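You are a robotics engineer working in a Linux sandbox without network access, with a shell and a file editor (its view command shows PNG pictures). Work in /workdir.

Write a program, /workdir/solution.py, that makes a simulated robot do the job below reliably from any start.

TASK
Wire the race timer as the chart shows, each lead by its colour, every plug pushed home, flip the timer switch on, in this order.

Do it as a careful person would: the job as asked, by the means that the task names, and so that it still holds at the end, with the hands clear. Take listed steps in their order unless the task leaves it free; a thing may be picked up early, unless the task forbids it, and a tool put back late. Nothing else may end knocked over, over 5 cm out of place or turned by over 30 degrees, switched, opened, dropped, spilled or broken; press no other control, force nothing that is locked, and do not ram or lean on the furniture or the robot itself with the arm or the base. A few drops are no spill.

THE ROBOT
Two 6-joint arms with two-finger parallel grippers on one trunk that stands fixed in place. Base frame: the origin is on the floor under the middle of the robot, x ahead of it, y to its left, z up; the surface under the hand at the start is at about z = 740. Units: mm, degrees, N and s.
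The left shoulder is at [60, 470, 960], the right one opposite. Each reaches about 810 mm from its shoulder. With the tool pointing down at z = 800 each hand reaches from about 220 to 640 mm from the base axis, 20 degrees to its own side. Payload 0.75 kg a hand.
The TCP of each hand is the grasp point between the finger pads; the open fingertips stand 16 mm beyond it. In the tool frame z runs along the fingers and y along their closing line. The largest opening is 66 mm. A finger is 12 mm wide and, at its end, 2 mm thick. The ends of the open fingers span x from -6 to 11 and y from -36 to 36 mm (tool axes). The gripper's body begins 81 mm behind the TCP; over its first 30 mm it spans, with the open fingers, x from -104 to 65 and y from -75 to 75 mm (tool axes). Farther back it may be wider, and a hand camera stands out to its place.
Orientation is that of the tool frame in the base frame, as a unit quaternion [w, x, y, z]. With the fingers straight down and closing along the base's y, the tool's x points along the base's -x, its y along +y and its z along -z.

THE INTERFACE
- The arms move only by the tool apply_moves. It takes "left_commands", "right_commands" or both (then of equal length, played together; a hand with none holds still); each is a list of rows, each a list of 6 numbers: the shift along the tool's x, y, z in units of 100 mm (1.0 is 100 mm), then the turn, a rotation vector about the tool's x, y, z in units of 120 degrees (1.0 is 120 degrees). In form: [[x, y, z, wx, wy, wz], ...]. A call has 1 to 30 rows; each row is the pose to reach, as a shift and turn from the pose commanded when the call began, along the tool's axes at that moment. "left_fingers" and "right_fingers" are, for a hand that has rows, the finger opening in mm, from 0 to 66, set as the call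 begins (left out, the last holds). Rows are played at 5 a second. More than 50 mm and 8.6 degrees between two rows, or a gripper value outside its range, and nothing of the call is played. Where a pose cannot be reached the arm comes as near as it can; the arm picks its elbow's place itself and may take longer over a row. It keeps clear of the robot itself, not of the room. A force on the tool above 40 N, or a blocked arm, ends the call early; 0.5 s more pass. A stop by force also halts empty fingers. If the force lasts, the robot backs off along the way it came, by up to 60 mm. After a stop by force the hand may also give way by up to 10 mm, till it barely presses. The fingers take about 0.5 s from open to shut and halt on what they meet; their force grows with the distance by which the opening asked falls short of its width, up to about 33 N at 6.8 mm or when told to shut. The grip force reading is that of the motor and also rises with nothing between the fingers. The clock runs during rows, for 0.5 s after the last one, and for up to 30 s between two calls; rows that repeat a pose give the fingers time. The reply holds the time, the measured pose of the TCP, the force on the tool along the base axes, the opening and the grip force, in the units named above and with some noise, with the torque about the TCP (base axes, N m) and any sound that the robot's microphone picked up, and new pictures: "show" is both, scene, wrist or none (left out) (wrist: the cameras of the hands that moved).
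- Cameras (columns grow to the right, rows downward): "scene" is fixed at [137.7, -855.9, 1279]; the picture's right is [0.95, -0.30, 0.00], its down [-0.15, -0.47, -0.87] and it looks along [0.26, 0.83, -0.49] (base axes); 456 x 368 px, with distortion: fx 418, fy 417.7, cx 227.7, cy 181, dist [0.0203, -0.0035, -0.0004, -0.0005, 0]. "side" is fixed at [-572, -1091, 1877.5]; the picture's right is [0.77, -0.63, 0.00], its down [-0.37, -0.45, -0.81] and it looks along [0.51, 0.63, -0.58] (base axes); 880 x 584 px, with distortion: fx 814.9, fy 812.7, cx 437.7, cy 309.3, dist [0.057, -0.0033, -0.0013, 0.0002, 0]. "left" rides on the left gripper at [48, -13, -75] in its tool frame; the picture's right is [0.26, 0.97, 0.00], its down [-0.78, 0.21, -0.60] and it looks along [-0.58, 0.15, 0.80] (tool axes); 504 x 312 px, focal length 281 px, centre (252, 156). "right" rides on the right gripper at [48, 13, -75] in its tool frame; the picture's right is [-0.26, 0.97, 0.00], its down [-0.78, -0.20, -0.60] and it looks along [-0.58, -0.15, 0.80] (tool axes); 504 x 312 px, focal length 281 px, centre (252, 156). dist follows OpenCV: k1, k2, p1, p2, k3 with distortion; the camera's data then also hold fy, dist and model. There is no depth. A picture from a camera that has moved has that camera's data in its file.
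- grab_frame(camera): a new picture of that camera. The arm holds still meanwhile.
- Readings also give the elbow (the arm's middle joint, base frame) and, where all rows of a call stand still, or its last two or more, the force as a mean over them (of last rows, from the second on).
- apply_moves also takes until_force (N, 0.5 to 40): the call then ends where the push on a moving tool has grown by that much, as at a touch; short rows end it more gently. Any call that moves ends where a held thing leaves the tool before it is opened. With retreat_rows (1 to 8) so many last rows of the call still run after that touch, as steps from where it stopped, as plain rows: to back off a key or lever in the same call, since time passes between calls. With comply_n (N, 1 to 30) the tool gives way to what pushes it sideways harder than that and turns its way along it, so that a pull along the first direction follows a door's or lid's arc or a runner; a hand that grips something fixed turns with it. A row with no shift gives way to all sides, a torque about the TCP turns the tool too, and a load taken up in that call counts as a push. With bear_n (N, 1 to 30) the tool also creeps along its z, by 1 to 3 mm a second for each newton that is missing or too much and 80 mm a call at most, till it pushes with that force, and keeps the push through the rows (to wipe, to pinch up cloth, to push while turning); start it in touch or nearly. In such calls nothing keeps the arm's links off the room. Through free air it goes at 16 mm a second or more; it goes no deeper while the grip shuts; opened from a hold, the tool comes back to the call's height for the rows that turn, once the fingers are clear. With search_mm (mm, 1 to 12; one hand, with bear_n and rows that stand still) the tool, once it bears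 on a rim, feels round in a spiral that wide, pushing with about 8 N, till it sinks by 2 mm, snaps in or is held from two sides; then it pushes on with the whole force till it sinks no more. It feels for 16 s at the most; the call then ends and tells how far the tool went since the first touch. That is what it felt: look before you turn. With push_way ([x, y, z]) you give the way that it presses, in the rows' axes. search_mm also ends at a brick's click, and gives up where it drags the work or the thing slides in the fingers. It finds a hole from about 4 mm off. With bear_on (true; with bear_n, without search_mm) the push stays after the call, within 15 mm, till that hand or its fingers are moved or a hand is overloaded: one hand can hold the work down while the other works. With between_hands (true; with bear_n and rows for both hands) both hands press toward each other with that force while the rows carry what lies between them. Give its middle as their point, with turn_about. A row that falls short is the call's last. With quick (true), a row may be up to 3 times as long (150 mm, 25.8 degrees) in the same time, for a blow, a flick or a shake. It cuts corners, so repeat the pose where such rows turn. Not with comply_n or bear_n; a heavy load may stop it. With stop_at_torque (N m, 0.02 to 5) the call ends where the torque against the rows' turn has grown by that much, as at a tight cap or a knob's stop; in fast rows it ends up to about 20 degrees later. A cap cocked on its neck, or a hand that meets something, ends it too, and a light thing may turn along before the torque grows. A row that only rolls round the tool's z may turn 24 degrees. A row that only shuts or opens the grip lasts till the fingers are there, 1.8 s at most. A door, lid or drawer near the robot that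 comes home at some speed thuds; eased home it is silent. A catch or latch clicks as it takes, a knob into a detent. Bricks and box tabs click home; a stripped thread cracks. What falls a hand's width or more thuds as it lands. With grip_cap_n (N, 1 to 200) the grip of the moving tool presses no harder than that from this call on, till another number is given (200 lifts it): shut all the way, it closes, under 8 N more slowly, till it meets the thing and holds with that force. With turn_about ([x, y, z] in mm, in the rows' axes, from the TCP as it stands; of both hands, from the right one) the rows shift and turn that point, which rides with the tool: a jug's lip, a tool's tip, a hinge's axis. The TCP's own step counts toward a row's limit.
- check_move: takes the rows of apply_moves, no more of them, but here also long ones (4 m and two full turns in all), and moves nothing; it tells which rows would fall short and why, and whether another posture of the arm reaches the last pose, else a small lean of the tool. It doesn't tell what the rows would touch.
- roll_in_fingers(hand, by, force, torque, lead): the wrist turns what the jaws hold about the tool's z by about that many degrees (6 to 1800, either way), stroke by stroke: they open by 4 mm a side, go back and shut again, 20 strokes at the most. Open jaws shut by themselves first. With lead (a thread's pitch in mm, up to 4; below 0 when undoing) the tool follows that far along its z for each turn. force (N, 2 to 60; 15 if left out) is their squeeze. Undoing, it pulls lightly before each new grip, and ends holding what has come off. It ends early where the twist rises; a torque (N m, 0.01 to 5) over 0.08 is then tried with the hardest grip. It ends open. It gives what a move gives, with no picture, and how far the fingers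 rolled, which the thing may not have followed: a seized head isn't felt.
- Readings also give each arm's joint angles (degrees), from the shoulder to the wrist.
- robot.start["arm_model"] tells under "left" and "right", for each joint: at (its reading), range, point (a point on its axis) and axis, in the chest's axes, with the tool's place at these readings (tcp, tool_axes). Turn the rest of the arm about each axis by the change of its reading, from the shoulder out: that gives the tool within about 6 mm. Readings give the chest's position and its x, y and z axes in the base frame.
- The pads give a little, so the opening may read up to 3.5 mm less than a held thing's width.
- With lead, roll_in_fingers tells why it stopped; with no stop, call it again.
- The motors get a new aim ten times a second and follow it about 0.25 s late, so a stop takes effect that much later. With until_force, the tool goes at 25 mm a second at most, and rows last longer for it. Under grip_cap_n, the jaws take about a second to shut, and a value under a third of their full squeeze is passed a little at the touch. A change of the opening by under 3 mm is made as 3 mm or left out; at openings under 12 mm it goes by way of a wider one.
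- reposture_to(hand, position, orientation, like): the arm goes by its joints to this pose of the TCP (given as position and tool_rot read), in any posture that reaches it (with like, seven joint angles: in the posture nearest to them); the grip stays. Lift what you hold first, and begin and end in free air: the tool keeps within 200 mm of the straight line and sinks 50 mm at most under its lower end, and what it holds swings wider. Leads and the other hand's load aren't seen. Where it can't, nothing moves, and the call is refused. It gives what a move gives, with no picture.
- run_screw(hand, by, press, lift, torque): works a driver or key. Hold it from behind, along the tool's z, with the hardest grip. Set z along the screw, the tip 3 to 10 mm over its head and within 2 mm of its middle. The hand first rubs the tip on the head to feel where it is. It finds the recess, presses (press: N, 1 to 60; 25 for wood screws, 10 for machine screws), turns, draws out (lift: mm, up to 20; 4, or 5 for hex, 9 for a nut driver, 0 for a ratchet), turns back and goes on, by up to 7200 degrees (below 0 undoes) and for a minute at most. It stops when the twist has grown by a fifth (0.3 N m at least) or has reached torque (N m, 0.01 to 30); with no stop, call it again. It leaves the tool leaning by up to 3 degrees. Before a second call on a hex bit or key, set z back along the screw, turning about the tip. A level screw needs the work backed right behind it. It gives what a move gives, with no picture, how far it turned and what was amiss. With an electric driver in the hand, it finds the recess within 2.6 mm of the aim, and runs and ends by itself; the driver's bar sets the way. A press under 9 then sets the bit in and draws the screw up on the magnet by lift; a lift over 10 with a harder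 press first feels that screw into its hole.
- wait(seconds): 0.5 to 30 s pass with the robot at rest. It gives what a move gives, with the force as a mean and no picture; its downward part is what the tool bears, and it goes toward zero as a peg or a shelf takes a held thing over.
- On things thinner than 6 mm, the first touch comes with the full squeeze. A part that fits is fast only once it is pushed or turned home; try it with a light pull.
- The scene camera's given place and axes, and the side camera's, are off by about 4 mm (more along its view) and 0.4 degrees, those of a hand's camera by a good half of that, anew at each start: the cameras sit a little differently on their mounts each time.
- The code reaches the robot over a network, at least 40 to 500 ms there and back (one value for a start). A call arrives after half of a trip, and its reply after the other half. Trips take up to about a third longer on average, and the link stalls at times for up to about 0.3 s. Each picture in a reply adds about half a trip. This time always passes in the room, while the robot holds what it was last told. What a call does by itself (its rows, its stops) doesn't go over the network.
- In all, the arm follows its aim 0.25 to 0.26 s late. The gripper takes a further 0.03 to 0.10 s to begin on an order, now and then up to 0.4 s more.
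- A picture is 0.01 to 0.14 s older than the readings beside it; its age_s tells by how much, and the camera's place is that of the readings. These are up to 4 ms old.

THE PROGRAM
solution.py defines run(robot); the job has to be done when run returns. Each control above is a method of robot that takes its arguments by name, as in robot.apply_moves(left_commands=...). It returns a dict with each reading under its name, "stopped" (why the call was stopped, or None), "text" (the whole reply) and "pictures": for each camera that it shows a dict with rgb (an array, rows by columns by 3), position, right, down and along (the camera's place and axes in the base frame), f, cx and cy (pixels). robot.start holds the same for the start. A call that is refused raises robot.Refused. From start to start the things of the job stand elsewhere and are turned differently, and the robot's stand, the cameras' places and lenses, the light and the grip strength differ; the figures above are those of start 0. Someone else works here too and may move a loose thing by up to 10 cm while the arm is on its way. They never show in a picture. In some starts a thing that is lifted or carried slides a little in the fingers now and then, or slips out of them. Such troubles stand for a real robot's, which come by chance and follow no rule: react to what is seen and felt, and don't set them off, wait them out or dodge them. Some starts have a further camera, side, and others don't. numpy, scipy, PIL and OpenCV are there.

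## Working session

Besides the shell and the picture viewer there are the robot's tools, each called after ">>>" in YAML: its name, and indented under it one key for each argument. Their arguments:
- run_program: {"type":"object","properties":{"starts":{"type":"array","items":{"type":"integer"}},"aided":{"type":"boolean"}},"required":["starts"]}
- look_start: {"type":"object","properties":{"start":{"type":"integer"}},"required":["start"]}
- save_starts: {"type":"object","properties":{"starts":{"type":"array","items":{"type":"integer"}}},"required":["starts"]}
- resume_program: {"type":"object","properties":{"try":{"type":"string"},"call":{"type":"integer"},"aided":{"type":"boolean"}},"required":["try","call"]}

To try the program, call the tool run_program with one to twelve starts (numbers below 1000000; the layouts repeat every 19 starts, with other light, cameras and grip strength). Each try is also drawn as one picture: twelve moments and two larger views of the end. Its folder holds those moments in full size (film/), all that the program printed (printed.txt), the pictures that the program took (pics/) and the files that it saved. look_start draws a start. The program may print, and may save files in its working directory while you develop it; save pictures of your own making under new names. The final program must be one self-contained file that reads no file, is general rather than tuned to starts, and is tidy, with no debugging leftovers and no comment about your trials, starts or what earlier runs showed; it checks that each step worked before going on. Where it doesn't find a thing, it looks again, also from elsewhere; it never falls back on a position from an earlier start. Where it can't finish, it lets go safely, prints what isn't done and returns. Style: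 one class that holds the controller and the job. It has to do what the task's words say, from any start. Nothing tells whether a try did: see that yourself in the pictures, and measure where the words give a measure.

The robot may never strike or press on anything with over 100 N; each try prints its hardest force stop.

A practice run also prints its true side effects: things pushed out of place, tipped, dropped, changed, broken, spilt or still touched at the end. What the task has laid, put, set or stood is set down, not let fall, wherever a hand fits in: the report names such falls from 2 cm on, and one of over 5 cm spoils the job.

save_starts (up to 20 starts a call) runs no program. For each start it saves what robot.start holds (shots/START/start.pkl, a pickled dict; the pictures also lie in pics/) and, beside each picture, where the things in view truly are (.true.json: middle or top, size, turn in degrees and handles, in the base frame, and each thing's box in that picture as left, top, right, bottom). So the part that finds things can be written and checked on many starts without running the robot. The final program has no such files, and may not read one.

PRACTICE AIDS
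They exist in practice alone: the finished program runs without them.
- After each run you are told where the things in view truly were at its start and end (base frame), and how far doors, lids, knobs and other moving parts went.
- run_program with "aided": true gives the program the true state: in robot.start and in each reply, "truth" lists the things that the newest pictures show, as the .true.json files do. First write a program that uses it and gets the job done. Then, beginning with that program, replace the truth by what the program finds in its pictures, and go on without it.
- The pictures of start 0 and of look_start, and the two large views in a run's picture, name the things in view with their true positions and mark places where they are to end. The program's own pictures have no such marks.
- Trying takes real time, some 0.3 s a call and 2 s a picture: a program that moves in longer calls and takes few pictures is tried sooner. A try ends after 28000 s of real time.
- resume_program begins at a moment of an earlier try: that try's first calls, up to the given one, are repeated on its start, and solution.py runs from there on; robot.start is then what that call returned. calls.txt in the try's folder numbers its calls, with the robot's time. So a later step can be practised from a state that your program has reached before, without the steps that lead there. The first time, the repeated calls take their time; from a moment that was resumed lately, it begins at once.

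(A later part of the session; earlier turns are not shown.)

```bash
cd /workdir; cat parts/c_plug.py
```

```text
# ---------------------------------------------------------------- finding the plugs

# A plug's frame lies in the middle of its body, x toward its tip and z up.
BODY_LENGTH, BODY_HEIGHT, BODY_RADIUS, SLEEVE_LENGTH = 26.0, 13.0, 2.0, 10.0
# Width of the body and length of the pin of each lead's plugs.
PLUGS = {"yellow": (13.0, 14.0), "red": (13.0, 14.0), "blue": (13.0, 14.0),
         "black": (13.0, 10.0), "grey": (18.0, 9.0)}
# How far apart a lead's plugs are when its cord is drawn straight.
LENGTHS = {"yellow": 410.0, "red": 440.0, "blue": 440.0, "black": 285.0, "grey": 285.0}
# How far a plug may be from where it is expected: when spotted, under the hand, in the fingers, in a socket.
LYING_SPREADS = np.array([3.0, 3.0, 1.0, 4.0, 4.0, 8.0])
CLOSE_SPREADS = np.array([4.0, 3.5, 0.3, 3.0, 3.0, 4.0])
HELD_SPREADS = np.array([3.5, 0.5, 0.8, 0.5, 2.0, 0.5])
SEATED_SPREADS = np.array([4.0, 0.8, 0.4, 2.0, 2.0, 2.0])
# The part of the table where leads are looked for.
MAP_LOW, MAP_HIGH = np.array([-280, -596]), np.array([100, 596])


def body_half(colour):
    return np.array([BODY_LENGTH, PLUGS[colour][0], BODY_HEIGHT]) / 2


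def tip_of(colour):
    return np.array([BODY_LENGTH / 2 + PLUGS[colour][1], 0, 0])


def lying(plug):
    """The pose of a plug that lies flat on the table."""
    return heading_pose((*plug[:2, 3], BODY_HEIGHT / 2), heading_of(plug))


def hold_pose(tilt, lean=0):
    """The tool in the frame of a plug that it holds, the fingertips level with the plug's underside."""
    tool = tool_pose((0, 0, 0), 0, tilt)
    corner = (0.15 * tilt - 6.7, 0, -BODY_HEIGHT / 2) - place(tool, (TIP_REAR, 0, TIP_DEPTH))
    return heading_pose((0, 0, 10 * abs(math.sin(math.radians(lean)))), 0, 0, lean) @ shifted(tool, *corner)


def plug_at(colour, tip):
    """The pose of a plug that points into the boxes, by the place of its tip."""
    return pose(tip - tip_of(colour))


def dragged(trailing, path, length):
    """Where the far plug of a lead comes to lie while the near one goes along a path."""
    for start, end in zip(path, path[1:]):
        for point in np.linspace(start, end, 12):
            if np.linalg.norm(trailing - point) > length:
                trailing = point + length * unit(trailing - point)
    return trailing


def plug_edges(colour, eye):
    """Points on the edges of a plug's body and sleeve that an eye in its frame sees."""
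    half = body_half(colour)
    points, tangents, weights = block_edges(-half, half, BODY_RADIUS, eye, 1.0)
    weights = np.where(weights < 1, 0.3, 1.0)
    side = np.array([0, eye[2], -eye[1]]) / np.hypot(eye[1], eye[2])
    back = np.tile(np.linspace(1.5, SLEEVE_LENGTH - 1, 6), 2)[:, None]
    sleeve = (-half[0] - back) * (1, 0, 0) + side * (3.7 - 0.12 * back) * np.repeat([[1], [-1]], 6, 0)
    seen = ~behind_block(sleeve, eye, -half, half)
    sleeve_reach = np.array([[-half[0] - SLEEVE_LENGTH - 15, -3.9, -3.9], [-half[0] - 0.2, 3.9, 3.9]])
    clear = ~behind_block(points, eye, *sleeve_reach)
    return (np.vstack([points[clear], sleeve[seen]]),
            np.vstack([tangents[clear], np.tile((1.0, 0, 0), (seen.sum(), 1))]),
            np.r_[weights[clear], np.full(seen.sum(), 0.4)])


def search_plug(view, colour, expected, spreads):
    """The shift of a plug, in its own axes, that lays its edges best on the picture's."""
    camera = inverse(expected) @ view["pose"]
    points, tangents, weights = plug_edges(colour, camera[:3, 3])
    weights = weights * np.where(tangents[:, 0] == 1, 1, 2)
    normals = edge_normals(view, points, tangents, camera)[1]
    ranges = [0.8 * np.arange(-int(3 * spread), int(3 * spread) + 1) for spread in spreads]
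    shifts = np.reshape(np.meshgrid(*ranges), (3, -1)).T
    pixels = project(view, points + shifts[:, None], camera)
    soft = cv2.GaussianBlur(view["even"], (0, 0), 0.8)
    contrast = np.linalg.norm(sample(soft, pixels + 1.7 * normals) - sample(soft, pixels - 1.7 * normals), axis=2)
    clearness = np.where(in_sight(view, pixels), ramp(contrast, 2, 30) ** 0.5, 0.3) @ weights / weights.sum()
    return shifts[np.argmax(clearness - 0.008 * ((shifts / spreads) ** 2).sum(1))]


def fit_plug(view, colour, expected, spreads, shift=(0, 0, 0)):
    """A plug's pose by its edges, and the share of its outline that fits.

    A glossy side mirrors the table, so that the body looks narrower than it is: its width is fitted too.
    """
    def marks(values, points):
        swell = np.outer(np.clip(points[:, 1] / 5, -1, 1) * (abs(points[:, 0]) < BODY_LENGTH / 2 - 1), (0, values[6], 0))
        return place(expected @ nudge(np.eye(4), values), points + swell)

    step = np.r_[shift, np.zeros(4)]
    for reach in (4, 3, 2, 2):
        plug = expected @ nudge(np.eye(4), step)
        points, tangents, weights = plug_edges(colour, place(inverse(plug), view["pose"][:3, 3]))
        pixels, normals = edge_normals(view, marks(step, points), tangents @ plug[:3, :3].T)
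        seen = in_sight(view, pixels)
        points, pixels, normals, weights = points[seen], pixels[seen], normals[seen], weights[seen]
        found, contrast = find_edges(view, pixels, normals, reach)
        step, _, errors = robust_fit(lambda values: ((project(view, marks(values, points)) - found) * normals).sum(1),
                                     0.6 * weights * np.minimum(1, contrast / 8), 0.3 * reach,
                                     step, np.diag(np.r_[spreads, 0.4] ** -2))
    outline = weights == 1
    fitting = ((np.abs(errors) < 1.0) & (contrast > 0))[outline].sum() / max(20, outline.sum())
    return expected @ nudge(np.eye(4), step), fitting


def measure_plug(view, colour, expected, spreads):
    """Search for a plug near where it is expected, then fit it."""
    return fit_plug(view, colour, expected, spreads, search_plug(view, colour, expected, spreads[:3]))


def table_map(view, blocks):
    """The table in a view, in cells of 1 mm; blocks hide what is behind them.

    Gives the place of the first cell, which cells are seen, how much each looks like each lead,
    and the edges at the height of a plug's middle and top. Gives None if no table is seen.
    """
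    cells = np.stack(np.meshgrid(*map(np.arange, MAP_LOW, MAP_HIGH, (4, 4)), [0.0], indexing="ij"), -1)[:, :, 0]
    cells, eye = cells + (1.5, 1.5, BODY_HEIGHT / 2), view["pose"][:3, 3]
    seen = in_sight(view, project(view, cells)) & ((cells - eye) @ view["pose"][:3, 2] > 20)
    seen &= np.linalg.norm(cells - eye, axis=2) < min(2 * eye[2], 450)
    for low, high in blocks:
        seen[seen] = ~behind_block(cells[seen], eye, low - 3, high + 3)
    if seen.sum() < 50:
        return None
    window = ndimage.find_objects(np.uint8(seen))[0]
    cells, seen = cells[window], seen[window]

    def grow(image, how=cv2.INTER_LINEAR):
        return cv2.resize(np.float32(image), None, fx=4, fy=4, interpolation=how)

    picture = cv2.GaussianBlur(np.log(view["rgb"] + np.float32(12)), (0, 0), 130 / eye[2])
    levels = [cv2.remap(picture, grow(project(view, cells + (0, 0, rise))), None, cv2.INTER_LINEAR)
              for rise in (0, BODY_HEIGHT / 2 - 0.6)]
    small, bare = cv2.resize(levels[0], None, fx=0.25, fy=0.25, interpolation=cv2.INTER_AREA), seen
    for spread in (10, 6, 4, 3):
        weight = np.float32(bare + 1e-4 * seen)
        table = cv2.GaussianBlur(small * weight[..., None], (0, 0), spread)
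        table /= cv2.GaussianBlur(weight, (0, 0), spread)[..., None] + 1e-9
        bare = seen & ((small - table).min(2) > -0.06)
    red, green, blue = cv2.split(levels[0] - grow(table))
    dark = -(red + green + blue) / 3
    neutral = ramp(np.maximum(abs(blue - red), abs(red - green)), 0.3, 0.2)
    likeness = {"red": ramp(red - np.maximum(green, blue), 0.2, 0.5),
                "blue": ramp(blue - red, 0.3, 0.55),
                "yellow": ramp(green - blue, 0.25, 0.55) * ramp(red - green, -0.15, -0.05),
                "black": ramp(dark, 0.45, 0.8) * neutral,
                "grey": ramp(dark + 3 * (blue - red), 0.1, 0.3) * ramp(dark, 1.1, 0.85) * neutral}
    vivid = np.max([likeness["red"], likeness["blue"], likeness["yellow"], ramp(dark, 0.9, 1.1)], 0)
    rimmed = cv2.morphologyEx(likeness["black"], cv2.MORPH_CLOSE, cv2.getStructuringElement(cv2.MORPH_ELLIPSE, (13, 13)))
    likeness["black"] = rimmed * ramp(dark, 0.05, 0.2)
    likeness["grey"] *= 1 - cv2.dilate(vivid, np.ones((5, 5), np.uint8))
    seen = grow(seen, cv2.INTER_NEAREST)
    return {"corner": cells[0, 0, :2] - 1.5, "seen": seen,
            "likeness": {colour: values * seen for colour, values in likeness.items()},
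            "edges": np.vstack([edge_maps(level - cv2.GaussianBlur(level, (0, 0), 4), seen, 0.008, 0.04, 0.8)
                                for level in levels])}


def plug_pattern(colour):
    """Marks of a plug seen from above, as rows of x, y, weight, and the map that shows the mark.

    Maps 0 and 12 show edges along the plug at the height of its middle and top, 18 those across it, 24 its colour.
    """
    length, width = body_half(colour)[:2] - 0.6
    groups = ((0.30, 12, np.linspace(-10, 10, 6), (-width, width)),
              (0.20, 18, (-length, length), np.linspace(2.5 - width, width - 2.5, 4)),
              (0.12, 0, (-16, -19, -22), (-3.2, 3.2)), (0.12, 0, (-26, -29, -32, -35), (-2.2, 2.2)),
              (0.13, 24, (-9, -3, 3, 9), (2 - width, width - 2)), (0.13, 24, (-17, -21, -25, -29, -33), (0,)),
              (-0.12, 24, (30, 34, 38), (0,)), (-0.12, 24, (-30, -24, 19), (-11, 11)))
    return np.array([(x, y, weight / len(xs) / len(ys), kind) for weight, kind, xs, ys in groups for x in xs for y in ys])


def spot_plugs(table, colour, count):
    """The poses on the table's map that look most like a plug, each with its score."""
    likeness = table["likeness"][colour]
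    cells = 2 * np.argwhere(cv2.blur(likeness, (13, 13))[::2, ::2] > 0.45)
    maps = np.pad(np.vstack([table["edges"], likeness[None]]), ((0, 0), (40, 40), (40, 40)))
    pattern, headings, scores = plug_pattern(colour), np.arange(0, 360, 7.5), []
    for heading in headings:
        rows, columns = 40 + np.round(about(2, heading)[:2, :2] @ pattern[:, :2].T).astype(int)
        kinds = pattern[:, 3].astype(int)
        kinds = np.where(kinds < 24, kinds // 12 * 12 + (kinds - round(heading / 15)) % 12, 24)
        scores.append(maps[kinds, cells[:, :1] + rows, cells[:, 1:] + columns] @ pattern[:, 2])
    headings, scores, spots = headings[np.argmax(scores, 0)], np.max(scores, 0, initial=0), []
    while len(spots) < count and scores.max(initial=0) > 0.6:
        best = scores.argmax()
        spots.append((heading_pose(np.r_[table["corner"] + cells[best], BODY_HEIGHT / 2], headings[best]), scores[best]))
        scores[np.linalg.norm(cells - cells[best], axis=1) < 20] = 0
    return spots


def find_plugs(view, table):
    """The loose plugs in a view, the clearest first, each with its colour, pose and the crowding round it."""
    found, kept = [], []
    for colour in PLUGS:
        for plug, score in spot_plugs(table, colour, 4):
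            plug, fitting = fit_plug(view, colour, plug, LYING_SPREADS)
            found.append({"colour": colour, "pose": plug,
                          "quality": (2 * score + fitting) / 3 - 0.15 * (not wholly_seen(table, plug))})
    for plug in sorted(found, key=lambda plug: -plug["quality"]):
        if plug["quality"] > 0.6 and not any(same_plug(plug, other) for other in kept):
            unclear = (plug["colour"], "grey", "black" if plug["colour"] == "grey" else None)
            others = np.max([values for colour, values in table["likeness"].items() if colour not in unclear], 0)
            reach = PLUGS[plug["colour"]][0] / 2 + 8
            plug["crowding"] = on_map(table, others, plug["pose"], np.arange(-14, 9), np.arange(-reach, reach)).sum() / 40
            kept.append(plug)
    return kept


def on_map(table, image, plug, xs, ys):
    """A map's values on a grid that is given in a plug's frame; zero off the map."""
    grid = place(plug, np.reshape(np.meshgrid(xs, ys, [0]), (3, -1)).T)[:, :2] - table["corner"]
    return ndimage.map_coordinates(image, grid.T, order=0)


def wholly_seen(table, plug):
    return on_map(table, table["seen"], plug, (-28, 0, 22), (-6, 6)).all()


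def same_plug(one, other):
    gap = np.linalg.norm((one["pose"] - other["pose"])[:2, 3])
    return gap < (32 if one["colour"] == other["colour"] else 13)
```

```bash
cd /workdir; cat parts/d_ctl.py
```

```text
# ---------------------------------------------------------------- the controller and the job

# What is unknown about an arm, with its spread: joint offsets, sag under load, play,
# a fixed offset at the tool, and a remainder that holds only near the present posture.
ARM_SPREADS = np.r_[[1.0, 1.0, 1.0, 2.5, 2.5, 3.0], [0.0, 0.1, 0.25, 1.0, 1.0, 0.0],
                    [0.0, 0.2, 0.2, 0.4, 0.4, 0.0], [2.0, 2.0, 2.0, 0.5, 0.5, 0.5],
                    [1.5, 1.5, 1.5, 0.3, 0.3, 0.3]]
BASE_SPREADS = np.array([25.0, 25.0, 3.0, 3.0])
ARM_SLOTS = {"left": slice(4, 34), "right": slice(34, 64)}
# The shares of a run-up's length that are still to go, row by row.
RUN_UP = (1, 1, 0.8, 0.6, 0.45, 0.3, 0.2, 0.1, 0.04, 0, 0)
# How far each joint moves in a run-up at the least, so that its friction is overcome.
LEAST_RUN = np.array([1.6, 1.5, 2.0, 1.5, 1.5, 0.0])
UP, INWARD = np.array([0.0, 0.0, 1.0]), np.array([1.0, 0.0, 0.0])
# From where the left hand looks at the boxes, as x, y, z, heading and tilt; the right does so in mirror image.
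BEARING_STATIONS = ((-130, 40, 150, -10, 20), (-110, 100, 130, -50, 20), (-110, 230, 130, 0, 30),
                    (-130, 180, 140, 35, 20), (-170, 80, 140, -10, 20), (-150, 10, 120, -15, 25),
                    (-160, 150, 150, -30, 15), (-140, 250, 130, -20, 25))
# From where it looks down at the table, as y.
TABLE_STATIONS = (470, 350, 230, 110, 0)
# The tilts of the fingers on a plug, and the height of a plug's middle while it is carried.
TILTS = (8, 14, 20, 28, 36)
CARRY_HEIGHT = 45.0
# The line along which leads are drawn, clear of the loops of those that are plugged in.
LANE = -200.0
SURE = 0.8
# How far out a plug may be measured to stand and still count as home.
HOME = 2.5
# The forces of a push in N, and the turns through which the plug is rocked under each of them.
PUSH_FORCES = (10, 14, 18, 21, 24)
ROCKING = 2.5 * np.array([(0, math.sin(phase), math.cos(phase)) for phase in np.arange(9) * np.pi / 4] + [(0, 0, 0)] * 2)


class RaceTimerJob:
    """Keeps track of where the hands truly are, moves them, and does the job."""

    def __init__(self, robot):
        self.robot = robot
        self.reply = robot.start
        self.shoulders = {hand: np.add(robot.start["arm_model"][hand]["point"][1], self.reply["chest position"])
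                          for hand in HANDS}
        self.base = np.eye(4)
        self.errors = np.zeros(64)
        self.covariance = np.diag(np.r_[BASE_SPREADS, ARM_SPREADS, ARM_SPREADS] ** 2) + 1e-8 * np.eye(64)
        self.given_mounts = {hand: inverse(self.reading(hand)) @ make_view(self.reply["pictures"][hand])["pose"]
                             for hand in HANDS}
        self.mounts = dict(self.given_mounts)
        self.aims = {hand: self.reading(hand) for hand in HANDS}
        self.runs = {}
        self.hand = "left"
        self.filled = set()
        self.gaps = dict.fromkeys(SOCKETS, np.inf)
        self.loose = []
        self.cords = {colour: np.zeros(MAP_HIGH - MAP_LOW, np.float32) for colour in PLUGS}
        self.whereabouts = {colour: np.zeros(2) for colour in PLUGS}
        self.trailing = {}
        self.failures = []
        self.lead = None
        self.tipping = 1.0
        self.switched = False
        self.held = None
        self.grip = np.eye(4)

    # ------------------------------------------------------------ where the hands are

    def reading(self, hand):
        w, x, y, z = self.reply[hand + "_tool_rot"]
        return pose(self.reply[hand + "_position"], Rotation.from_quat([x, y, z, w]).as_matrix())

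    def angles(self, hand, reading=None):
        return backward(self.shoulders[hand], self.reading(hand) if reading is None else reading)

    def opening(self, hand):
        return self.reply[hand + "_gripper_width"]

    def base_pose(self):
        return heading_pose(self.errors[:3], self.errors[3]) @ self.base

    def in_base(self, vector):
        return self.base_pose()[:3, :3].T @ vector

    def true_tool(self, hand, reading):
        """Where the tool truly is for a reading, and how that depends on the estimated errors."""
        offsets, sag, play, at_tool, remainder = self.errors[ARM_SLOTS[hand]].reshape(5, 6)
        angles = self.angles(hand, reading)
        loads = joint_loads(*forward(self.shoulders[hand], angles))
        leaning = np.tanh(loads / 0.03)
        bent, points, axes = forward(self.shoulders[hand], angles + offsets + sag * loads + play * leaning)
        base = self.base_pose()
        tool = nudge(base @ bent @ nudge(np.eye(4), at_tool), remainder)
        joints = lever(axes @ base[:3, :3].T, tool[:3, 3] - place(base, points))
        jacobian = np.zeros((6, 64))
        jacobian[:3, :3] = np.eye(3)
        jacobian[:, 3:4] = lever([UP], [tool[:3, 3] - self.errors[:3]])
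        jacobian[:, ARM_SLOTS[hand]] = np.hstack([joints, joints * loads, joints * leaning,
                                                  np.kron(np.eye(2), tool[:3, :3]), np.eye(6)])
        return tool, jacobian

    def tool(self, hand):
        return self.true_tool(hand, self.reading(hand))[0]

    def rough_angles(self, hand, target):
        """About the joint readings at which the tool truly is at target."""
        offsets, sag, play = self.errors[ARM_SLOTS[hand]].reshape(5, 6)[:3]
        angles = self.angles(hand, inverse(self.base_pose()) @ target)
        loads = joint_loads(*forward(self.shoulders[hand], angles))
        return angles - offsets - sag * loads - play * np.tanh(loads / 0.03)

    def solve(self, hand, target):
        """The reading at which the tool truly is at target."""
        goal = target
        for _ in range(3):
            reading = forward(self.shoulders[hand], self.rough_angles(hand, goal))[0]
            miss = offset(self.true_tool(hand, reading)[0], target)
            goal = nudge(goal, miss)
        return reading

    def learn(self, jacobian, step, information):
        """Take in a measured step from the expected pose, with the information it carries."""
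        spread = self.covariance @ jacobian.T
        gain = spread @ np.linalg.solve(information @ jacobian @ spread + np.eye(len(step)), information)
        self.errors = self.errors + gain @ step
        self.covariance = self.covariance - gain @ spread.T
        self.covariance = (self.covariance + self.covariance.T) / 2

    def take(self, hand, reply):
        """Make a reply the present state; what was learnt of a posture fades as the arm leaves it."""
        before = self.angles(hand)
        self.reply = reply
        kept = np.exp(-(0.3 + np.linalg.norm(self.angles(hand) - before)) / 150.0)
        slots = np.arange(ARM_SLOTS[hand].stop - 6, ARM_SLOTS[hand].stop)
        self.errors[slots] *= kept
        self.covariance[slots] *= kept
        self.covariance[:, slots] *= kept
        self.covariance[slots, slots] += (1 - kept ** 2) * ARM_SPREADS[-6:] ** 2

    # ------------------------------------------------------------ looking

    def view(self, hand, margin=10):
        """A picture from a hand at rest, posed where that hand is believed to be."""
        view = make_view(self.robot.grab_frame(camera=hand)["pictures"][hand])
        view["hand"], view["reading"] = hand, view["pose"] @ inverse(self.given_mounts[hand])
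        shift = (inverse(self.given_mounts[hand]) @ self.mounts[hand])[:3, 3]
        view["hidden"] = finger_mask(hand, self.opening(hand), view["hidden"].shape, margin, shift)
        self.pose_view(view)
        return view

    def pose_view(self, view):
        """Set a view's pose by the present estimate; gives its dependence on the errors."""
        tool, jacobian = self.true_tool(view["hand"], view["reading"])
        view["tool"], view["pose"] = tool, tool @ self.mounts[view["hand"]]
        jacobian[:3] += np.radians(np.cross(jacobian[3:].T, view["pose"][:3, 3] - tool[:3, 3]).T)
        return jacobian

    def take_bearings(self, view, guesses=None, least_holes=0):
        """Correct the estimate by the boxes in a view. Gives the sockets seen, or None if nothing fits."""
        jacobian = self.pose_view(view)
        noise = np.diag([0.15, 0.15, 0.15, 0.05, 0.05, 0.05]) ** 2
        covariance = jacobian @ self.covariance @ jacobian.T + noise
        reaches = (7, 5, 3, 2, 2) if guesses else (5, 3, 2, 2)
        empty = [name for name in SOCKETS if name not in self.filled]
        fits = [fit_boxes(view, guess, covariance, reaches, empty) for guess in guesses or [np.zeros(6)]]
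        step, gained, fitting, sought, holes = max(fits, key=lambda fit: fit[2] / max(1, fit[3]) + 0.06 * len(fit[4]))
        view["fit"] = (step, fitting, sought, holes)
        least_fitting = 0.6 * sought if guesses else 0.3 * sought if holes else max(25, 0.5 * sought)
        if len(holes) < least_holes or fitting < least_fitting:
            return None
        gained = gained + 1e-6 * np.eye(6)
        measured = step + np.linalg.solve(gained, np.linalg.solve(covariance, step))
        self.learn(jacobian, measured, np.linalg.inv(np.linalg.inv(gained) + noise))
        self.pose_view(view)
        return holes

    # ------------------------------------------------------------ moving

    def play(self, hand, aims, fingers=None):
        """Play aims (commanded poses in the base frame) as rows. Gives whether all were played."""
        rows = [self.aims[hand]]
        for aim in aims:
            step = offset(rows[-1], aim)
            count = 1 + int(max(np.linalg.norm(step[:3]) / 45.0, np.linalg.norm(step[3:]) / 8.0))
            rows += [nudge(rows[-1], step * (index + 1) / count) for index in range(count)]
        for first in range(1, len(rows), 30):
            steps = [offset(np.eye(4), inverse(self.aims[hand]) @ row) for row in rows[first:first + 30]]
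            order = {hand + "_commands": (np.array(steps) / (100, 100, 100, 120, 120, 120)).tolist()}
            if fingers is not None:
                order[hand + "_fingers"] = float(fingers)
            self.take(hand, self.robot.apply_moves(**order))
            self.aims[hand] = self.reading(hand) if self.reply["stopped"] else rows[first:first + 30][-1]
            if self.reply["stopped"]:
                return False
        return True

    def line(self, hand, start, end, pace):
        """Aims that take the tool along a straight line while the wrist's joints turn evenly."""
        first, last = self.angles(hand, start), self.angles(hand, end)
        count = 1 + int(max(np.linalg.norm(end[:3, 3] - start[:3, 3]) / pace, np.abs(last - first).max() / 7.0))
        aims = []
        for share in np.arange(1, count) / count:
            axes = forward(self.shoulders[hand], first + share * (last - first))[0][:3, :3]
            angles = self.angles(hand, pose(start[:3, 3] + share * (end[:3, 3] - start[:3, 3]), axes))
            angles[1:3] = np.clip(angles[1:3], JOINT_RANGES[1:3, 0] + 2, JOINT_RANGES[1:3, 1] - 2)
            aims.append(forward(self.shoulders[hand], angles)[0])
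        return aims + [end]

    def follow(self, hand, readings, fingers=None):
        """Take the tool through readings, leading each joint by what its friction makes it trail."""
        shoulder, before, aims = self.shoulders[hand], self.angles(hand), []
        lag = self.angles(hand, self.aims[hand]) - before
        for angles in [self.angles(hand, reading) for reading in readings]:
            lag = np.clip(lag + 1.5 * (angles - before), *lag_band(shoulder, angles))
            aims.append(forward(shoulder, angles + lag)[0])
            before = angles
        if not self.play(hand, aims + aims[-1:], fingers):
            raise RuntimeError("the %s arm was stopped on its way" % hand)

    def shift(self, hand, step, pace=12.0):
        """Move the tool straight by a step."""
        end = shifted(self.reading(hand), *self.in_base(step))
        self.follow(hand, self.line(hand, self.reading(hand), end, pace))

    def neutral_aim(self, hand, reading):
        """The aim for a reading when friction pulls neither way."""
        angles = self.angles(hand, reading)
        return forward(self.shoulders[hand], angles + np.mean(lag_band(self.shoulders[hand], angles), 0))[0]

    def relax(self, hand):
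        """Stay, but stop pressing on anything."""
        self.play(hand, [self.neutral_aim(hand, self.reading(hand))] * 2)

    def set_fingers(self, hand, opening):
        return self.play(hand, [self.aims[hand]] * 3, opening)

    def plugged_blocks(self):
        return [socket_place(name) + np.array([(-38, -9, -8), (0, 9, 8)]) for name in self.filled]

    def clearance(self, tool, opening):
        points = place(tool, hand_points(opening))
        return min(distance_to(np.array(list(OBSTACLES) + self.plugged_blocks()), points),
                   distance_to(BASE_PLATE, place(inverse(self.base_pose()), points)))

    def travel(self, hand, stops, height, pace=35.0, fingers=None):
        """Take the tool through true poses, between them at no less than a height and clear of the boxes."""
        opening = max(self.opening(hand), fingers or 0)
        stops = [self.tool(hand)] + list(stops)
        room = min(12.0, min(self.clearance(stop, opening) for stop in stops) - 3.0)
        for level in height + np.arange(0, 200, 20):
            raised = [shifted(stop, z=max(0, level - stop[2, 3])) for stop in stops]
            path = [self.reading(hand)]
            for stop in raised[bool(stops[0][2, 3] > level - 8):] + stops[-1:] * bool(stops[-1][2, 3] < level):
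                path += self.line(hand, path[-1], self.solve(hand, stop), pace)
            if all(self.clearance(self.true_tool(hand, reading)[0], opening) > room for reading in path[2:]):
                break
        self.follow(hand, path[1:], fingers)

    def run_up(self, hand, target, way, length, fingers=None, free=True):
        """Come to a true pose along a way on which the joints' friction lags alike each time.

        A run-up through free air measures that lag; the next ones along the same way allow for it.
        """
        shoulder, back = self.shoulders[hand], self.in_base(-length * way)
        signs, lag = self.runs.get((hand, tuple(way)), (None, np.zeros(6)))
        goal = self.angles(hand, self.solve(hand, target)) + lag
        aim = forward(shoulder, goal)[0]
        path = np.array([self.angles(hand, shifted(aim, *(back * share))) for share in RUN_UP])
        if free:
            signs = np.where(path[0] - goal < -0.05, -1, 1)
        path += np.outer(ramp(np.array(RUN_UP), 0.3, 1), signs * np.maximum(0, LEAST_RUN - signs * (path[0] - goal)))
        aims = [forward(shoulder, angles)[0] for angles in path]
        if not self.play(hand, self.line(hand, self.aims[hand], aims[0], 15.0) + aims, fingers):
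            raise RuntimeError("the %s arm was stopped near its goal" % hand)
        if free:
            self.runs[hand, tuple(way)] = signs, np.clip(goal - self.angles(hand), -3, 3)

    def holding_aim(self, hand, way):
        """The aim that keeps the tool where it is, with the lag of a run-up."""
        return forward(self.shoulders[hand], self.angles(hand) + self.runs[hand, tuple(way)][1])[0]

    def loaded(self, hand, aim, point, force):
        """The aim at which the soft joints leave the tool where it is while a point of it pushes with a force."""
        angles = self.angles(hand, aim)
        tool, points, axes = forward(self.shoulders[hand], angles)
        torques = np.cross(axes, place(tool, point) - points) @ self.in_base(force) / 1000.0
        return forward(self.shoulders[hand], angles + torques / JOINT_STIFFNESS)[0]

    def rest_pose(self, hand):
        return self.base_pose() @ tool_pose((290, 400 * SIDE[hand], TABLE_HEIGHT + 230), 0, 10)

    def park(self, hand):
        if np.linalg.norm(offset(self.tool(hand), self.rest_pose(hand))[:3]) > 40:
            self.travel(hand, [self.rest_pose(hand)], 130)

    def use(self, hand):
        """Let a hand have the table to itself."""
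        if hand != self.hand:
            self.park(self.hand)
        self.hand = hand

    def calibrate(self):
        """Find the boxes, the cameras' true mounts, and how far each arm is from its readings."""
        views = {name: make_view(picture) for name, picture in self.reply["pictures"].items()}
        for hand in HANDS:
            views[hand].update(hidden=finger_mask(hand, 66, views[hand]["hidden"].shape, 8), worth=0.4)
        self.base = inverse(guess_boxes(list(views.values()), TABLE_HEIGHT)[0])
        for hand in HANDS:
            self.park(hand)
            tips = self.view(hand)
            tips.update(pose=self.given_mounts[hand], hidden=tips["hidden"] & False,
                        even=np.maximum(tips["even"], views[hand]["even"]))
            self.mounts[hand] = shifted(self.given_mounts[hand], *fit_mount(tips))
        for hand in HANDS:
            self.use(hand)
            self.find_boxes(hand)
            self.survey(hand)

    def find_boxes(self, hand):
        """Look at the boxes from one side and another until four views agree."""
        unbiased, fitted, missed = (self.errors.copy(), self.covariance.copy()), 0, 0
        for x, y, z, heading, tilt in 3 * BEARING_STATIONS:
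            self.travel(hand, [tool_pose((x, SIDE[hand] * y, z), SIDE[hand] * heading, tilt)], 120)
            view = self.view(hand)
            guesses = search_boxes(view, 5, 2) if fitted else search_boxes(view, 14, 4)
            found = self.take_bearings(view, guesses, 1 if fitted else 2) is not None
            fitted, missed = fitted + found, missed + (fitted > 0 and not found)
            if fitted == 4:
                return
            if missed > 2 * fitted:
                (self.errors, self.covariance), fitted, missed = map(np.copy, unbiased), 0, 0
        if fitted < 2:
            raise RuntimeError("the %s hand's camera did not find the boxes" % hand)
```

```bash
cd /workdir; sed -n 1,290p parts/e_job.py
```

```text
    # ------------------------------------------------------------ looking for plugs

    def look(self, hand):
        """Note the loose plugs and cords that a hand's camera shows. Gives the view and these plugs."""
        view = self.view(hand, 12)
        self.take_bearings(view)
        table = table_map(view, box_bounds() + self.plugged_blocks())
        if table is None:
            return view, []
        plugs = find_plugs(view, table)
        known = [old for old in self.loose if not wholly_seen(table, old["pose"])] + plugs
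        self.loose = []
        for plug in sorted(known, key=lambda plug: -plug["quality"]):
            if not any(same_plug(plug, other) for other in self.loose):
                self.loose.append(plug)
        first = np.round(table["corner"] - MAP_LOW).astype(int)
        window = tuple(map(slice, first, first + table["seen"].shape))
        for colour, likeness in table["likeness"].items():
            self.cords[colour][window] = np.where(table["seen"], likeness, self.cords[colour][window])
        return view, plugs

    def look_down(self, hand, x, y, heading=0):
        self.use(hand)
        self.travel(hand, [heading_pose((x, y, 205), heading) @ tool_pose((-70, 0, 0), 0, -20)], 150, fingers=66)
        self.look(hand)

    def survey(self, hand):
        for y in TABLE_STATIONS:
            self.look_down(hand, -120, SIDE[hand] * y)

    def empty_sockets(self, colour):
        """The empty sockets of a lead, the outer one first."""
        names = [name for name in SOCKETS if SOCKETS[name][1] == colour and name not in self.filled]
        return sorted(names, key=lambda name: -abs(SOCKETS[name][0]))

    def loose_plugs(self, colour, quality):
        """The plugs of a lead that are believed to lie on the table."""
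        anchors = [socket_place(name) for name in self.filled if SOCKETS[name][1] == colour]
        plugs = []
        for plug in self.loose:
            if plug["colour"] == colour and plug["quality"] >= quality and len(anchors) < 2:
                if all(np.linalg.norm(plug["pose"][:3, 3] - anchor) < LENGTHS[colour] + 40 for anchor in anchors):
                    plugs.append(plug)
                    anchors.append(plug["pose"][:3, 3])
        return plugs

    def find(self, colour):
        """Look for a loose plug of a lead: where it should be, then along the table, then from other angles."""
        x, y = self.whereabouts[colour]
        places = sorted((side * station for side in SIDE.values() for station in TABLE_STATIONS),
                        key=lambda station: abs(station - y))
        looks = [(np.clip(x + 30, -140, -90), np.clip(y, -480, 480), 0, SURE)]
        looks += [(-120, station, 0, SURE) for station in sorted(set(places), key=places.index)]
        looks += [(-90, station + 50, 30 * np.sign(-station - 1), 0.7) for station in sorted(set(places), key=places.index)]
        for x, y, heading, quality in looks:
            if self.loose_plugs(colour, quality):
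                break
            middle = place(inverse(self.base_pose()), (x, y, 0))[1]
            self.look_down(self.hand if SIDE[self.hand] * middle > -60 else HANDS[int(middle < 0)], x, y, heading)
        if not self.loose_plugs(colour, 0.6):
            raise RuntimeError("no loose %s plug is in sight" % colour)
        return self.loose_plugs(colour, SURE) or self.loose_plugs(colour, 0.6)

    # ------------------------------------------------------------ planning

    def strain(self, hand, tool, opening):
        """How awkward a pose of the tool is: zero if at ease, above 10 if out of the question."""
        room = joint_room(self.rough_angles(hand, tool))
        if room < 5:
            return 20.0 - room
        clearance = self.clearance(tool, opening)
        return (max(0, 25 - room) / 10) ** 2 + (max(0, 12 - clearance) / 4) ** 2 + 10 * (clearance < 2)

    def grips(self, hand, plug):
        """For each tilt, the cost of taking a plug with a hand, and the best lean for it."""
        return {tilt: min((self.strain(hand, lying(plug) @ hold_pose(tilt, lean), 30) + 0.12 * abs(lean), lean)
                          for lean in (0, -10, 10)) for tilt in TILTS}

    def pushes(self, hand, socket):
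        """For each tilt, the cost of pushing a plug into a socket with a hand."""
        plug = plug_at(SOCKETS[socket][1], socket_place(socket) + 5 * INWARD)
        return {tilt: self.strain(hand, plug @ hold_pose(tilt), 13) + ((tilt - 20) / 14) ** 2 for tilt in TILTS}

    def direct_cost(self, plug, pushes):
        """The least cost of taking a plug and pushing it in, given each hand's costs of pushing."""
        return min(cost + pushes[hand][tilt] for hand in HANDS for tilt, (cost, _) in self.grips(hand, plug).items())

    def best_move(self, plugs):
        """The cheapest way on with a lead: one of its plugs into a socket, or to a handier place."""
        colour = plugs[0]["colour"]
        sockets, moves = self.empty_sockets(colour), []
        for hand in HANDS:
            pushes = {socket: self.pushes(hand, socket) for socket in sockets}
            for plug in plugs:
                way = SOCKETS[sockets[0]][0] - plug["pose"][1, 3]
                doubling_back = np.clip(-way * plug["pose"][1, 0] / 100, 0, 2)
                place_cost = min(plug["crowding"], 3) + abs(way) / 150 + doubling_back
                for tilt, (cost, lean) in self.grips(hand, plug["pose"]).items():
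                    move = {"plug": plug, "hand": hand, "tilt": tilt, "lean": lean, "socket": None}
                    cost += place_cost + sum(
                        1 + (failed["hand"] == hand) + (failed["tilt"] == tilt)
                        for failed in self.failures if same_plug(failed["plug"], plug))
                    moves.append(dict(move, cost=cost + 4.5 + abs(tilt - 15) / 20))
                    for rank, socket in enumerate(sockets):
                        moves.append(dict(move, cost=cost + pushes[socket][tilt] + 4 * rank, socket=socket))
        return min(moves, key=lambda move: move["cost"])

    def next_lead(self):
        """The lead to go on with: one that is begun, or one that is free and whose loop will cover no other plug."""
        def cost(colour):
            failures = sum(failed["plug"]["colour"] == colour for failed in self.failures)
            plugs = self.loose_plugs(colour, SURE)
            if colour == self.lead or len(self.empty_sockets(colour)) == 1:
                return 2.0 * failures - 3
            low, high = sorted(y for y, wanted in SOCKETS.values() if wanted == colour)
            covered = [plug for other in waiting if other != colour for plug in self.loose_plugs(other, SURE)
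                       if low - 25 < plug["pose"][1, 3] < high + 25 and plug["pose"][0, 3] > 20 - LENGTHS[colour] / 2]
            crowding = min(self.best_move(plugs)["plug"]["crowding"], 3) if plugs else 2
            return 2.0 * failures + len(covered) + crowding + LENGTHS[colour] / 400

        waiting = [colour for colour in PLUGS if self.empty_sockets(colour)]
        return min(waiting, key=cost) if waiting else None

    # ------------------------------------------------------------ taking and putting down

    def correct_grip(self, tool, plug):
        """Note how a plug sits in the fingers; these centre it and set its heading."""
        step = offset(np.eye(4), inverse(tool @ self.grip) @ plug)
        self.grip = self.grip @ nudge(np.eye(4), step * (1, 0, 1, 0, 1, 0))

    def measure_grip(self, view):
        """Find how the plug sits in the fingers. Gives whether it was seen there."""
        bare = dict(view, hidden=np.zeros_like(view["hidden"]))
        plug, fitting = measure_plug(bare, self.held, view["tool"] @ self.grip, HELD_SPREADS)
        view["held"] = (plug, fitting)
        if fitting > 0.45:
            self.correct_grip(view["tool"], plug)
        return fitting > 0.45

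    def locate(self, hand, plug):
        """Look at a plug from close by, and give its pose."""
        stations = [lying(plug["pose"]) @ tool_pose((-back, 0, 85), 0, tilt)
                    for back, tilt in ((27, 0), (45, 10), (10, -10), (65, 20), (-10, -20))]
        self.travel(hand, [min(stations, key=lambda tool: round(self.strain(hand, tool, 66) / 3))], 100, fingers=66)
        view, plugs = self.look(hand)
        near = [seen["pose"] for seen in plugs if same_plug(seen, plug) and seen["colour"] == plug["colour"]
                and abs(wrap(heading_of(seen["pose"]) - heading_of(plug["pose"]))) < 40]
        found, fitting = measure_plug(view, plug["colour"], lying((near + [plug["pose"]])[0]), CLOSE_SPREADS)
        view["held"] = (found, fitting)
        if not near and fitting < 0.8:
            self.loose = [other for other in self.loose if other is not plug]
            raise RuntimeError("the %s plug is not where it was seen" % plug["colour"])
        return lying(found)

    def far_end(self, plug):
        """About where the other plug of a lead is: as seen, as reckoned from the last move, or straight behind."""
        colour = plug["colour"]
        ends = [(-30, SOCKETS[name][0]) for name in self.filled if SOCKETS[name][1] == colour]
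        ends += [other["pose"][:2, 3] for other in self.loose_plugs(colour, 0.7) if not same_plug(other, plug)]
        if colour in self.trailing:
            ends.append(max(self.trailing[colour], self.whereabouts[colour],
                            key=lambda end: np.linalg.norm(end - plug["pose"][:2, 3])))
        return np.array(ends[0]) if ends else place(plug["pose"], (-LENGTHS[colour], 0, 0))[:2]

    def pick(self, move):
        """Take a plug off the table by the sides of its body."""
        hand, colour, hold = move["hand"], move["plug"]["colour"], hold_pose(move["tilt"], move["lean"])
        width = PLUGS[colour][0]
        self.use(hand)
        plug = self.locate(hand, move["plug"])
        self.trailing[colour] = self.far_end(move["plug"])
        self.run_up(hand, shifted(plug @ hold, z=20), -UP, 40, fingers=width + 16)
        view = self.view(hand, 3)
        closer, fitting = measure_plug(view, colour, plug, CLOSE_SPREADS)
        view["held"] = (closer, fitting)
        if fitting < 0.45:
            raise RuntimeError("the %s plug is not under the fingers" % colour)
        plug, gap = lying(closer), 16 if move["plug"]["crowding"] < 0.5 else 11
        self.run_up(hand, shifted(plug @ hold, z=-3), -UP, 40, fingers=width + gap, free=False)
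        self.relax(hand)
        rise = (self.tool(hand) - plug @ hold)[2, 3]
        if rise > 7:
            raise RuntimeError("the fingers came down on something at the %s plug" % colour)
        self.grip = inverse(hold_pose(move["tilt"]))
        self.correct_grip(self.tool(hand), shifted(plug, z=min(0, rise)))
        self.rise = rise
        if not self.set_fingers(hand, 0) or abs(self.opening(hand) - width) > 3:
            self.set_fingers(hand, 0)
        if width > BODY_HEIGHT and abs(self.opening(hand) - (BODY_HEIGHT - 1.2)) < 1.5:
            self.tip_over(hand, colour)
            raise RuntimeError("the %s plug stood on its narrow side" % colour)
        if abs(self.opening(hand) - (width - 1.2)) > 1.8:
            raise RuntimeError("the fingers shut to %.1f mm on the %s plug" % (self.opening(hand), colour))
        self.held = colour
        self.loose = [other for other in self.loose if other["colour"] != colour]
        self.whereabouts[colour] = plug[:2, 3]
        self.shift(hand, (CARRY_HEIGHT - BODY_HEIGHT / 2) * UP)
        if not self.measure_grip(self.view(hand)):
            raise RuntimeError("the %s plug does not sit well in the fingers" % colour)

    def sits_well(self, socket):
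        """Whether the fingers hold enough of the plug, and leave room for it to go home."""
        home = plug_at(self.held, socket_place(socket) + PLUGS[self.held][1] * INWARD)
        x, _, z = place(inverse(self.grip), (TIP_REAR, 0, TIP_DEPTH))
        return x > -12 and z < -1 and distance_to(OBSTACLES, place(home @ inverse(self.grip), hand_points(13))) > 1

    def tip_over(self, hand, colour):
        """Lay a plug that is held by its wide sides down on one of these: on the other one the next time."""
        start, options = self.way_out(hand), []
        for x, swing, roll in itertools.product((start[0, 3], LANE + 50), (0, -30, 30), (-42, 42)):
            plug = heading_pose((x, start[1, 3], 13), heading_of(start) + swing, 0, roll)
            cost = self.strain(hand, plug @ inverse(self.grip), 22) + self.clutter(plug, colour) / 2
            options.append((cost + abs(swing) / 40 + abs(x - start[0, 3]) / 60 + 4 * (roll * self.tipping > 0), roll, plug))
        _, self.tipping, plug = min(options, key=lambda option: option[0])
        self.shift(hand, 25 * UP)
        self.carry(hand, [shifted(plug, z=22)])
        self.run_up(hand, plug @ inverse(self.grip), -UP, 22, free=False)
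        self.relax(hand)
        self.set_fingers(hand, BODY_HEIGHT + 8)
        self.shift(hand, -35 * np.sign(self.tipping) * lying(plug)[:3, 1] + 6 * UP, 8)
        self.shift(hand, 60 * UP, 15)
        self.loose = [other for other in self.loose if other["colour"] != colour]
        self.whereabouts[colour] = plug[:2, 3]

    def carry(self, hand, plugs):
        """Take the held plug through poses."""
        tools = [plug @ inverse(self.grip) for plug in plugs]
        self.travel(hand, tools, min(tool[2, 3] for tool in tools), 22)

    def held_plug(self, hand):
        return self.tool(hand) @ self.grip

    def way_out(self, hand):
        """The held plug's pose once it is drawn back from the boxes."""
        plug = lying(self.held_plug(hand))
        return shifted(plug, x=min(0, -95 - plug[0, 3]), z=CARRY_HEIGHT - plug[2, 3])

    def put_down(self, hand, plug):
        colour, tool = self.held, plug @ inverse(self.grip)
        self.run_up(hand, shifted(tool, z=-2), -UP, 35, free=False)
        self.relax(hand)
        self.held = None
        self.set_fingers(hand, PLUGS[colour][0] + 13)
        self.shift(hand, 60 * UP, 15)
        self.loose.append({"colour": colour, "pose": plug, "quality": SURE, "crowding": 0.0})
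        self.whereabouts[colour] = plug[:2, 3]

    def clutter(self, plug, colour):
        """How much of other leads lies round a place."""
        table = {"corner": MAP_LOW}
        return sum(on_map(table, cords, plug, np.arange(-30, 31, 2), np.arange(-24, 25, 2)).sum() * (0.3 if other == "grey" else 1)
                   for other, cords in self.cords.items() if other != colour) / 25

    def shift_plug(self, hand):
        """Lay the held plug down where it is easily taken for its socket."""
        colour, start, trailing = self.held, self.way_out(hand), self.trailing[self.held]
        sockets = self.empty_sockets(colour)
        pushes = {other: self.pushes(other, sockets[0]) for other in HANDS}
        places = []
        for x in (LANE - 25, LANE, LANE + 35, LANE + 70):
            for y in np.arange(-240.0, 241.0, 40.0):
                away = np.degrees(np.arctan2(y - trailing[1], x - trailing[0]))
                taut = len(sockets) == 1 and np.hypot(x - trailing[0], y - trailing[1]) > LENGTHS[colour] - 50
                for swing in () if taut else (-30, 0, 30):
                    plug = heading_pose((x, y, BODY_HEIGHT / 2), away + swing)
                    cost = self.strain(hand, plug @ inverse(self.grip), 26) + self.clutter(plug, colour)
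                    places.append((cost + abs(swing) / 60 + abs(x - LANE) / 100, plug))
        places = sorted(places, key=lambda entry: entry[0])[:60]
        plug = min(places, key=lambda entry: entry[0] + self.direct_cost(entry[1], pushes)
                   + abs(entry[1][1, 3] - start[1, 3]) / 500)[1]
        self.carry(hand, [start, shifted(plug, z=CARRY_HEIGHT - plug[2, 3])])
        self.put_down(hand, plug)
        self.trailing[colour] = dragged(trailing, [start[:2, 3], plug[:2, 3]], LENGTHS[colour])

    def draw_lead(self, hand, socket):
        """Poses for the held plug that draw the lead's other plug to where it is easily taken for its socket."""
        colour, start, trailing = self.held, self.way_out(hand), self.trailing[self.held]
        other = next(name for name in self.empty_sockets(colour) if name != socket)
        pushes = {either: self.pushes(either, other) for either in HANDS}
        side, end = np.sign(SOCKETS[socket][0] - trailing[1]), np.array([-95.0, SOCKETS[socket][0]])
        ways = []
        for y in np.arange(0, 330, 40) * side + end[1]:
            turning = min((heading_pose((LANE, y, CARRY_HEIGHT), side * heading) for heading in (75, 45, 15)),
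                          key=lambda plug: round(self.strain(hand, plug @ inverse(self.grip), 13)))
            entry = start[:2, 3] + (LANE - start[0, 3], side * min(abs(LANE - start[0, 3]), side * (y - start[1, 3])))
            stops = [pose((*entry, CARRY_HEIGHT), start[:3, :3]), turning]
            path = [start[:2, 3]] + [stop[:2, 3] for stop in stops]
            rest = dragged(trailing, path, LENGTHS[colour])
            cost = np.mean([min(6, self.direct_cost(heading_pose((rest[0], rest[1] - side * short, BODY_HEIGHT / 2), -90 * side), pushes))
```

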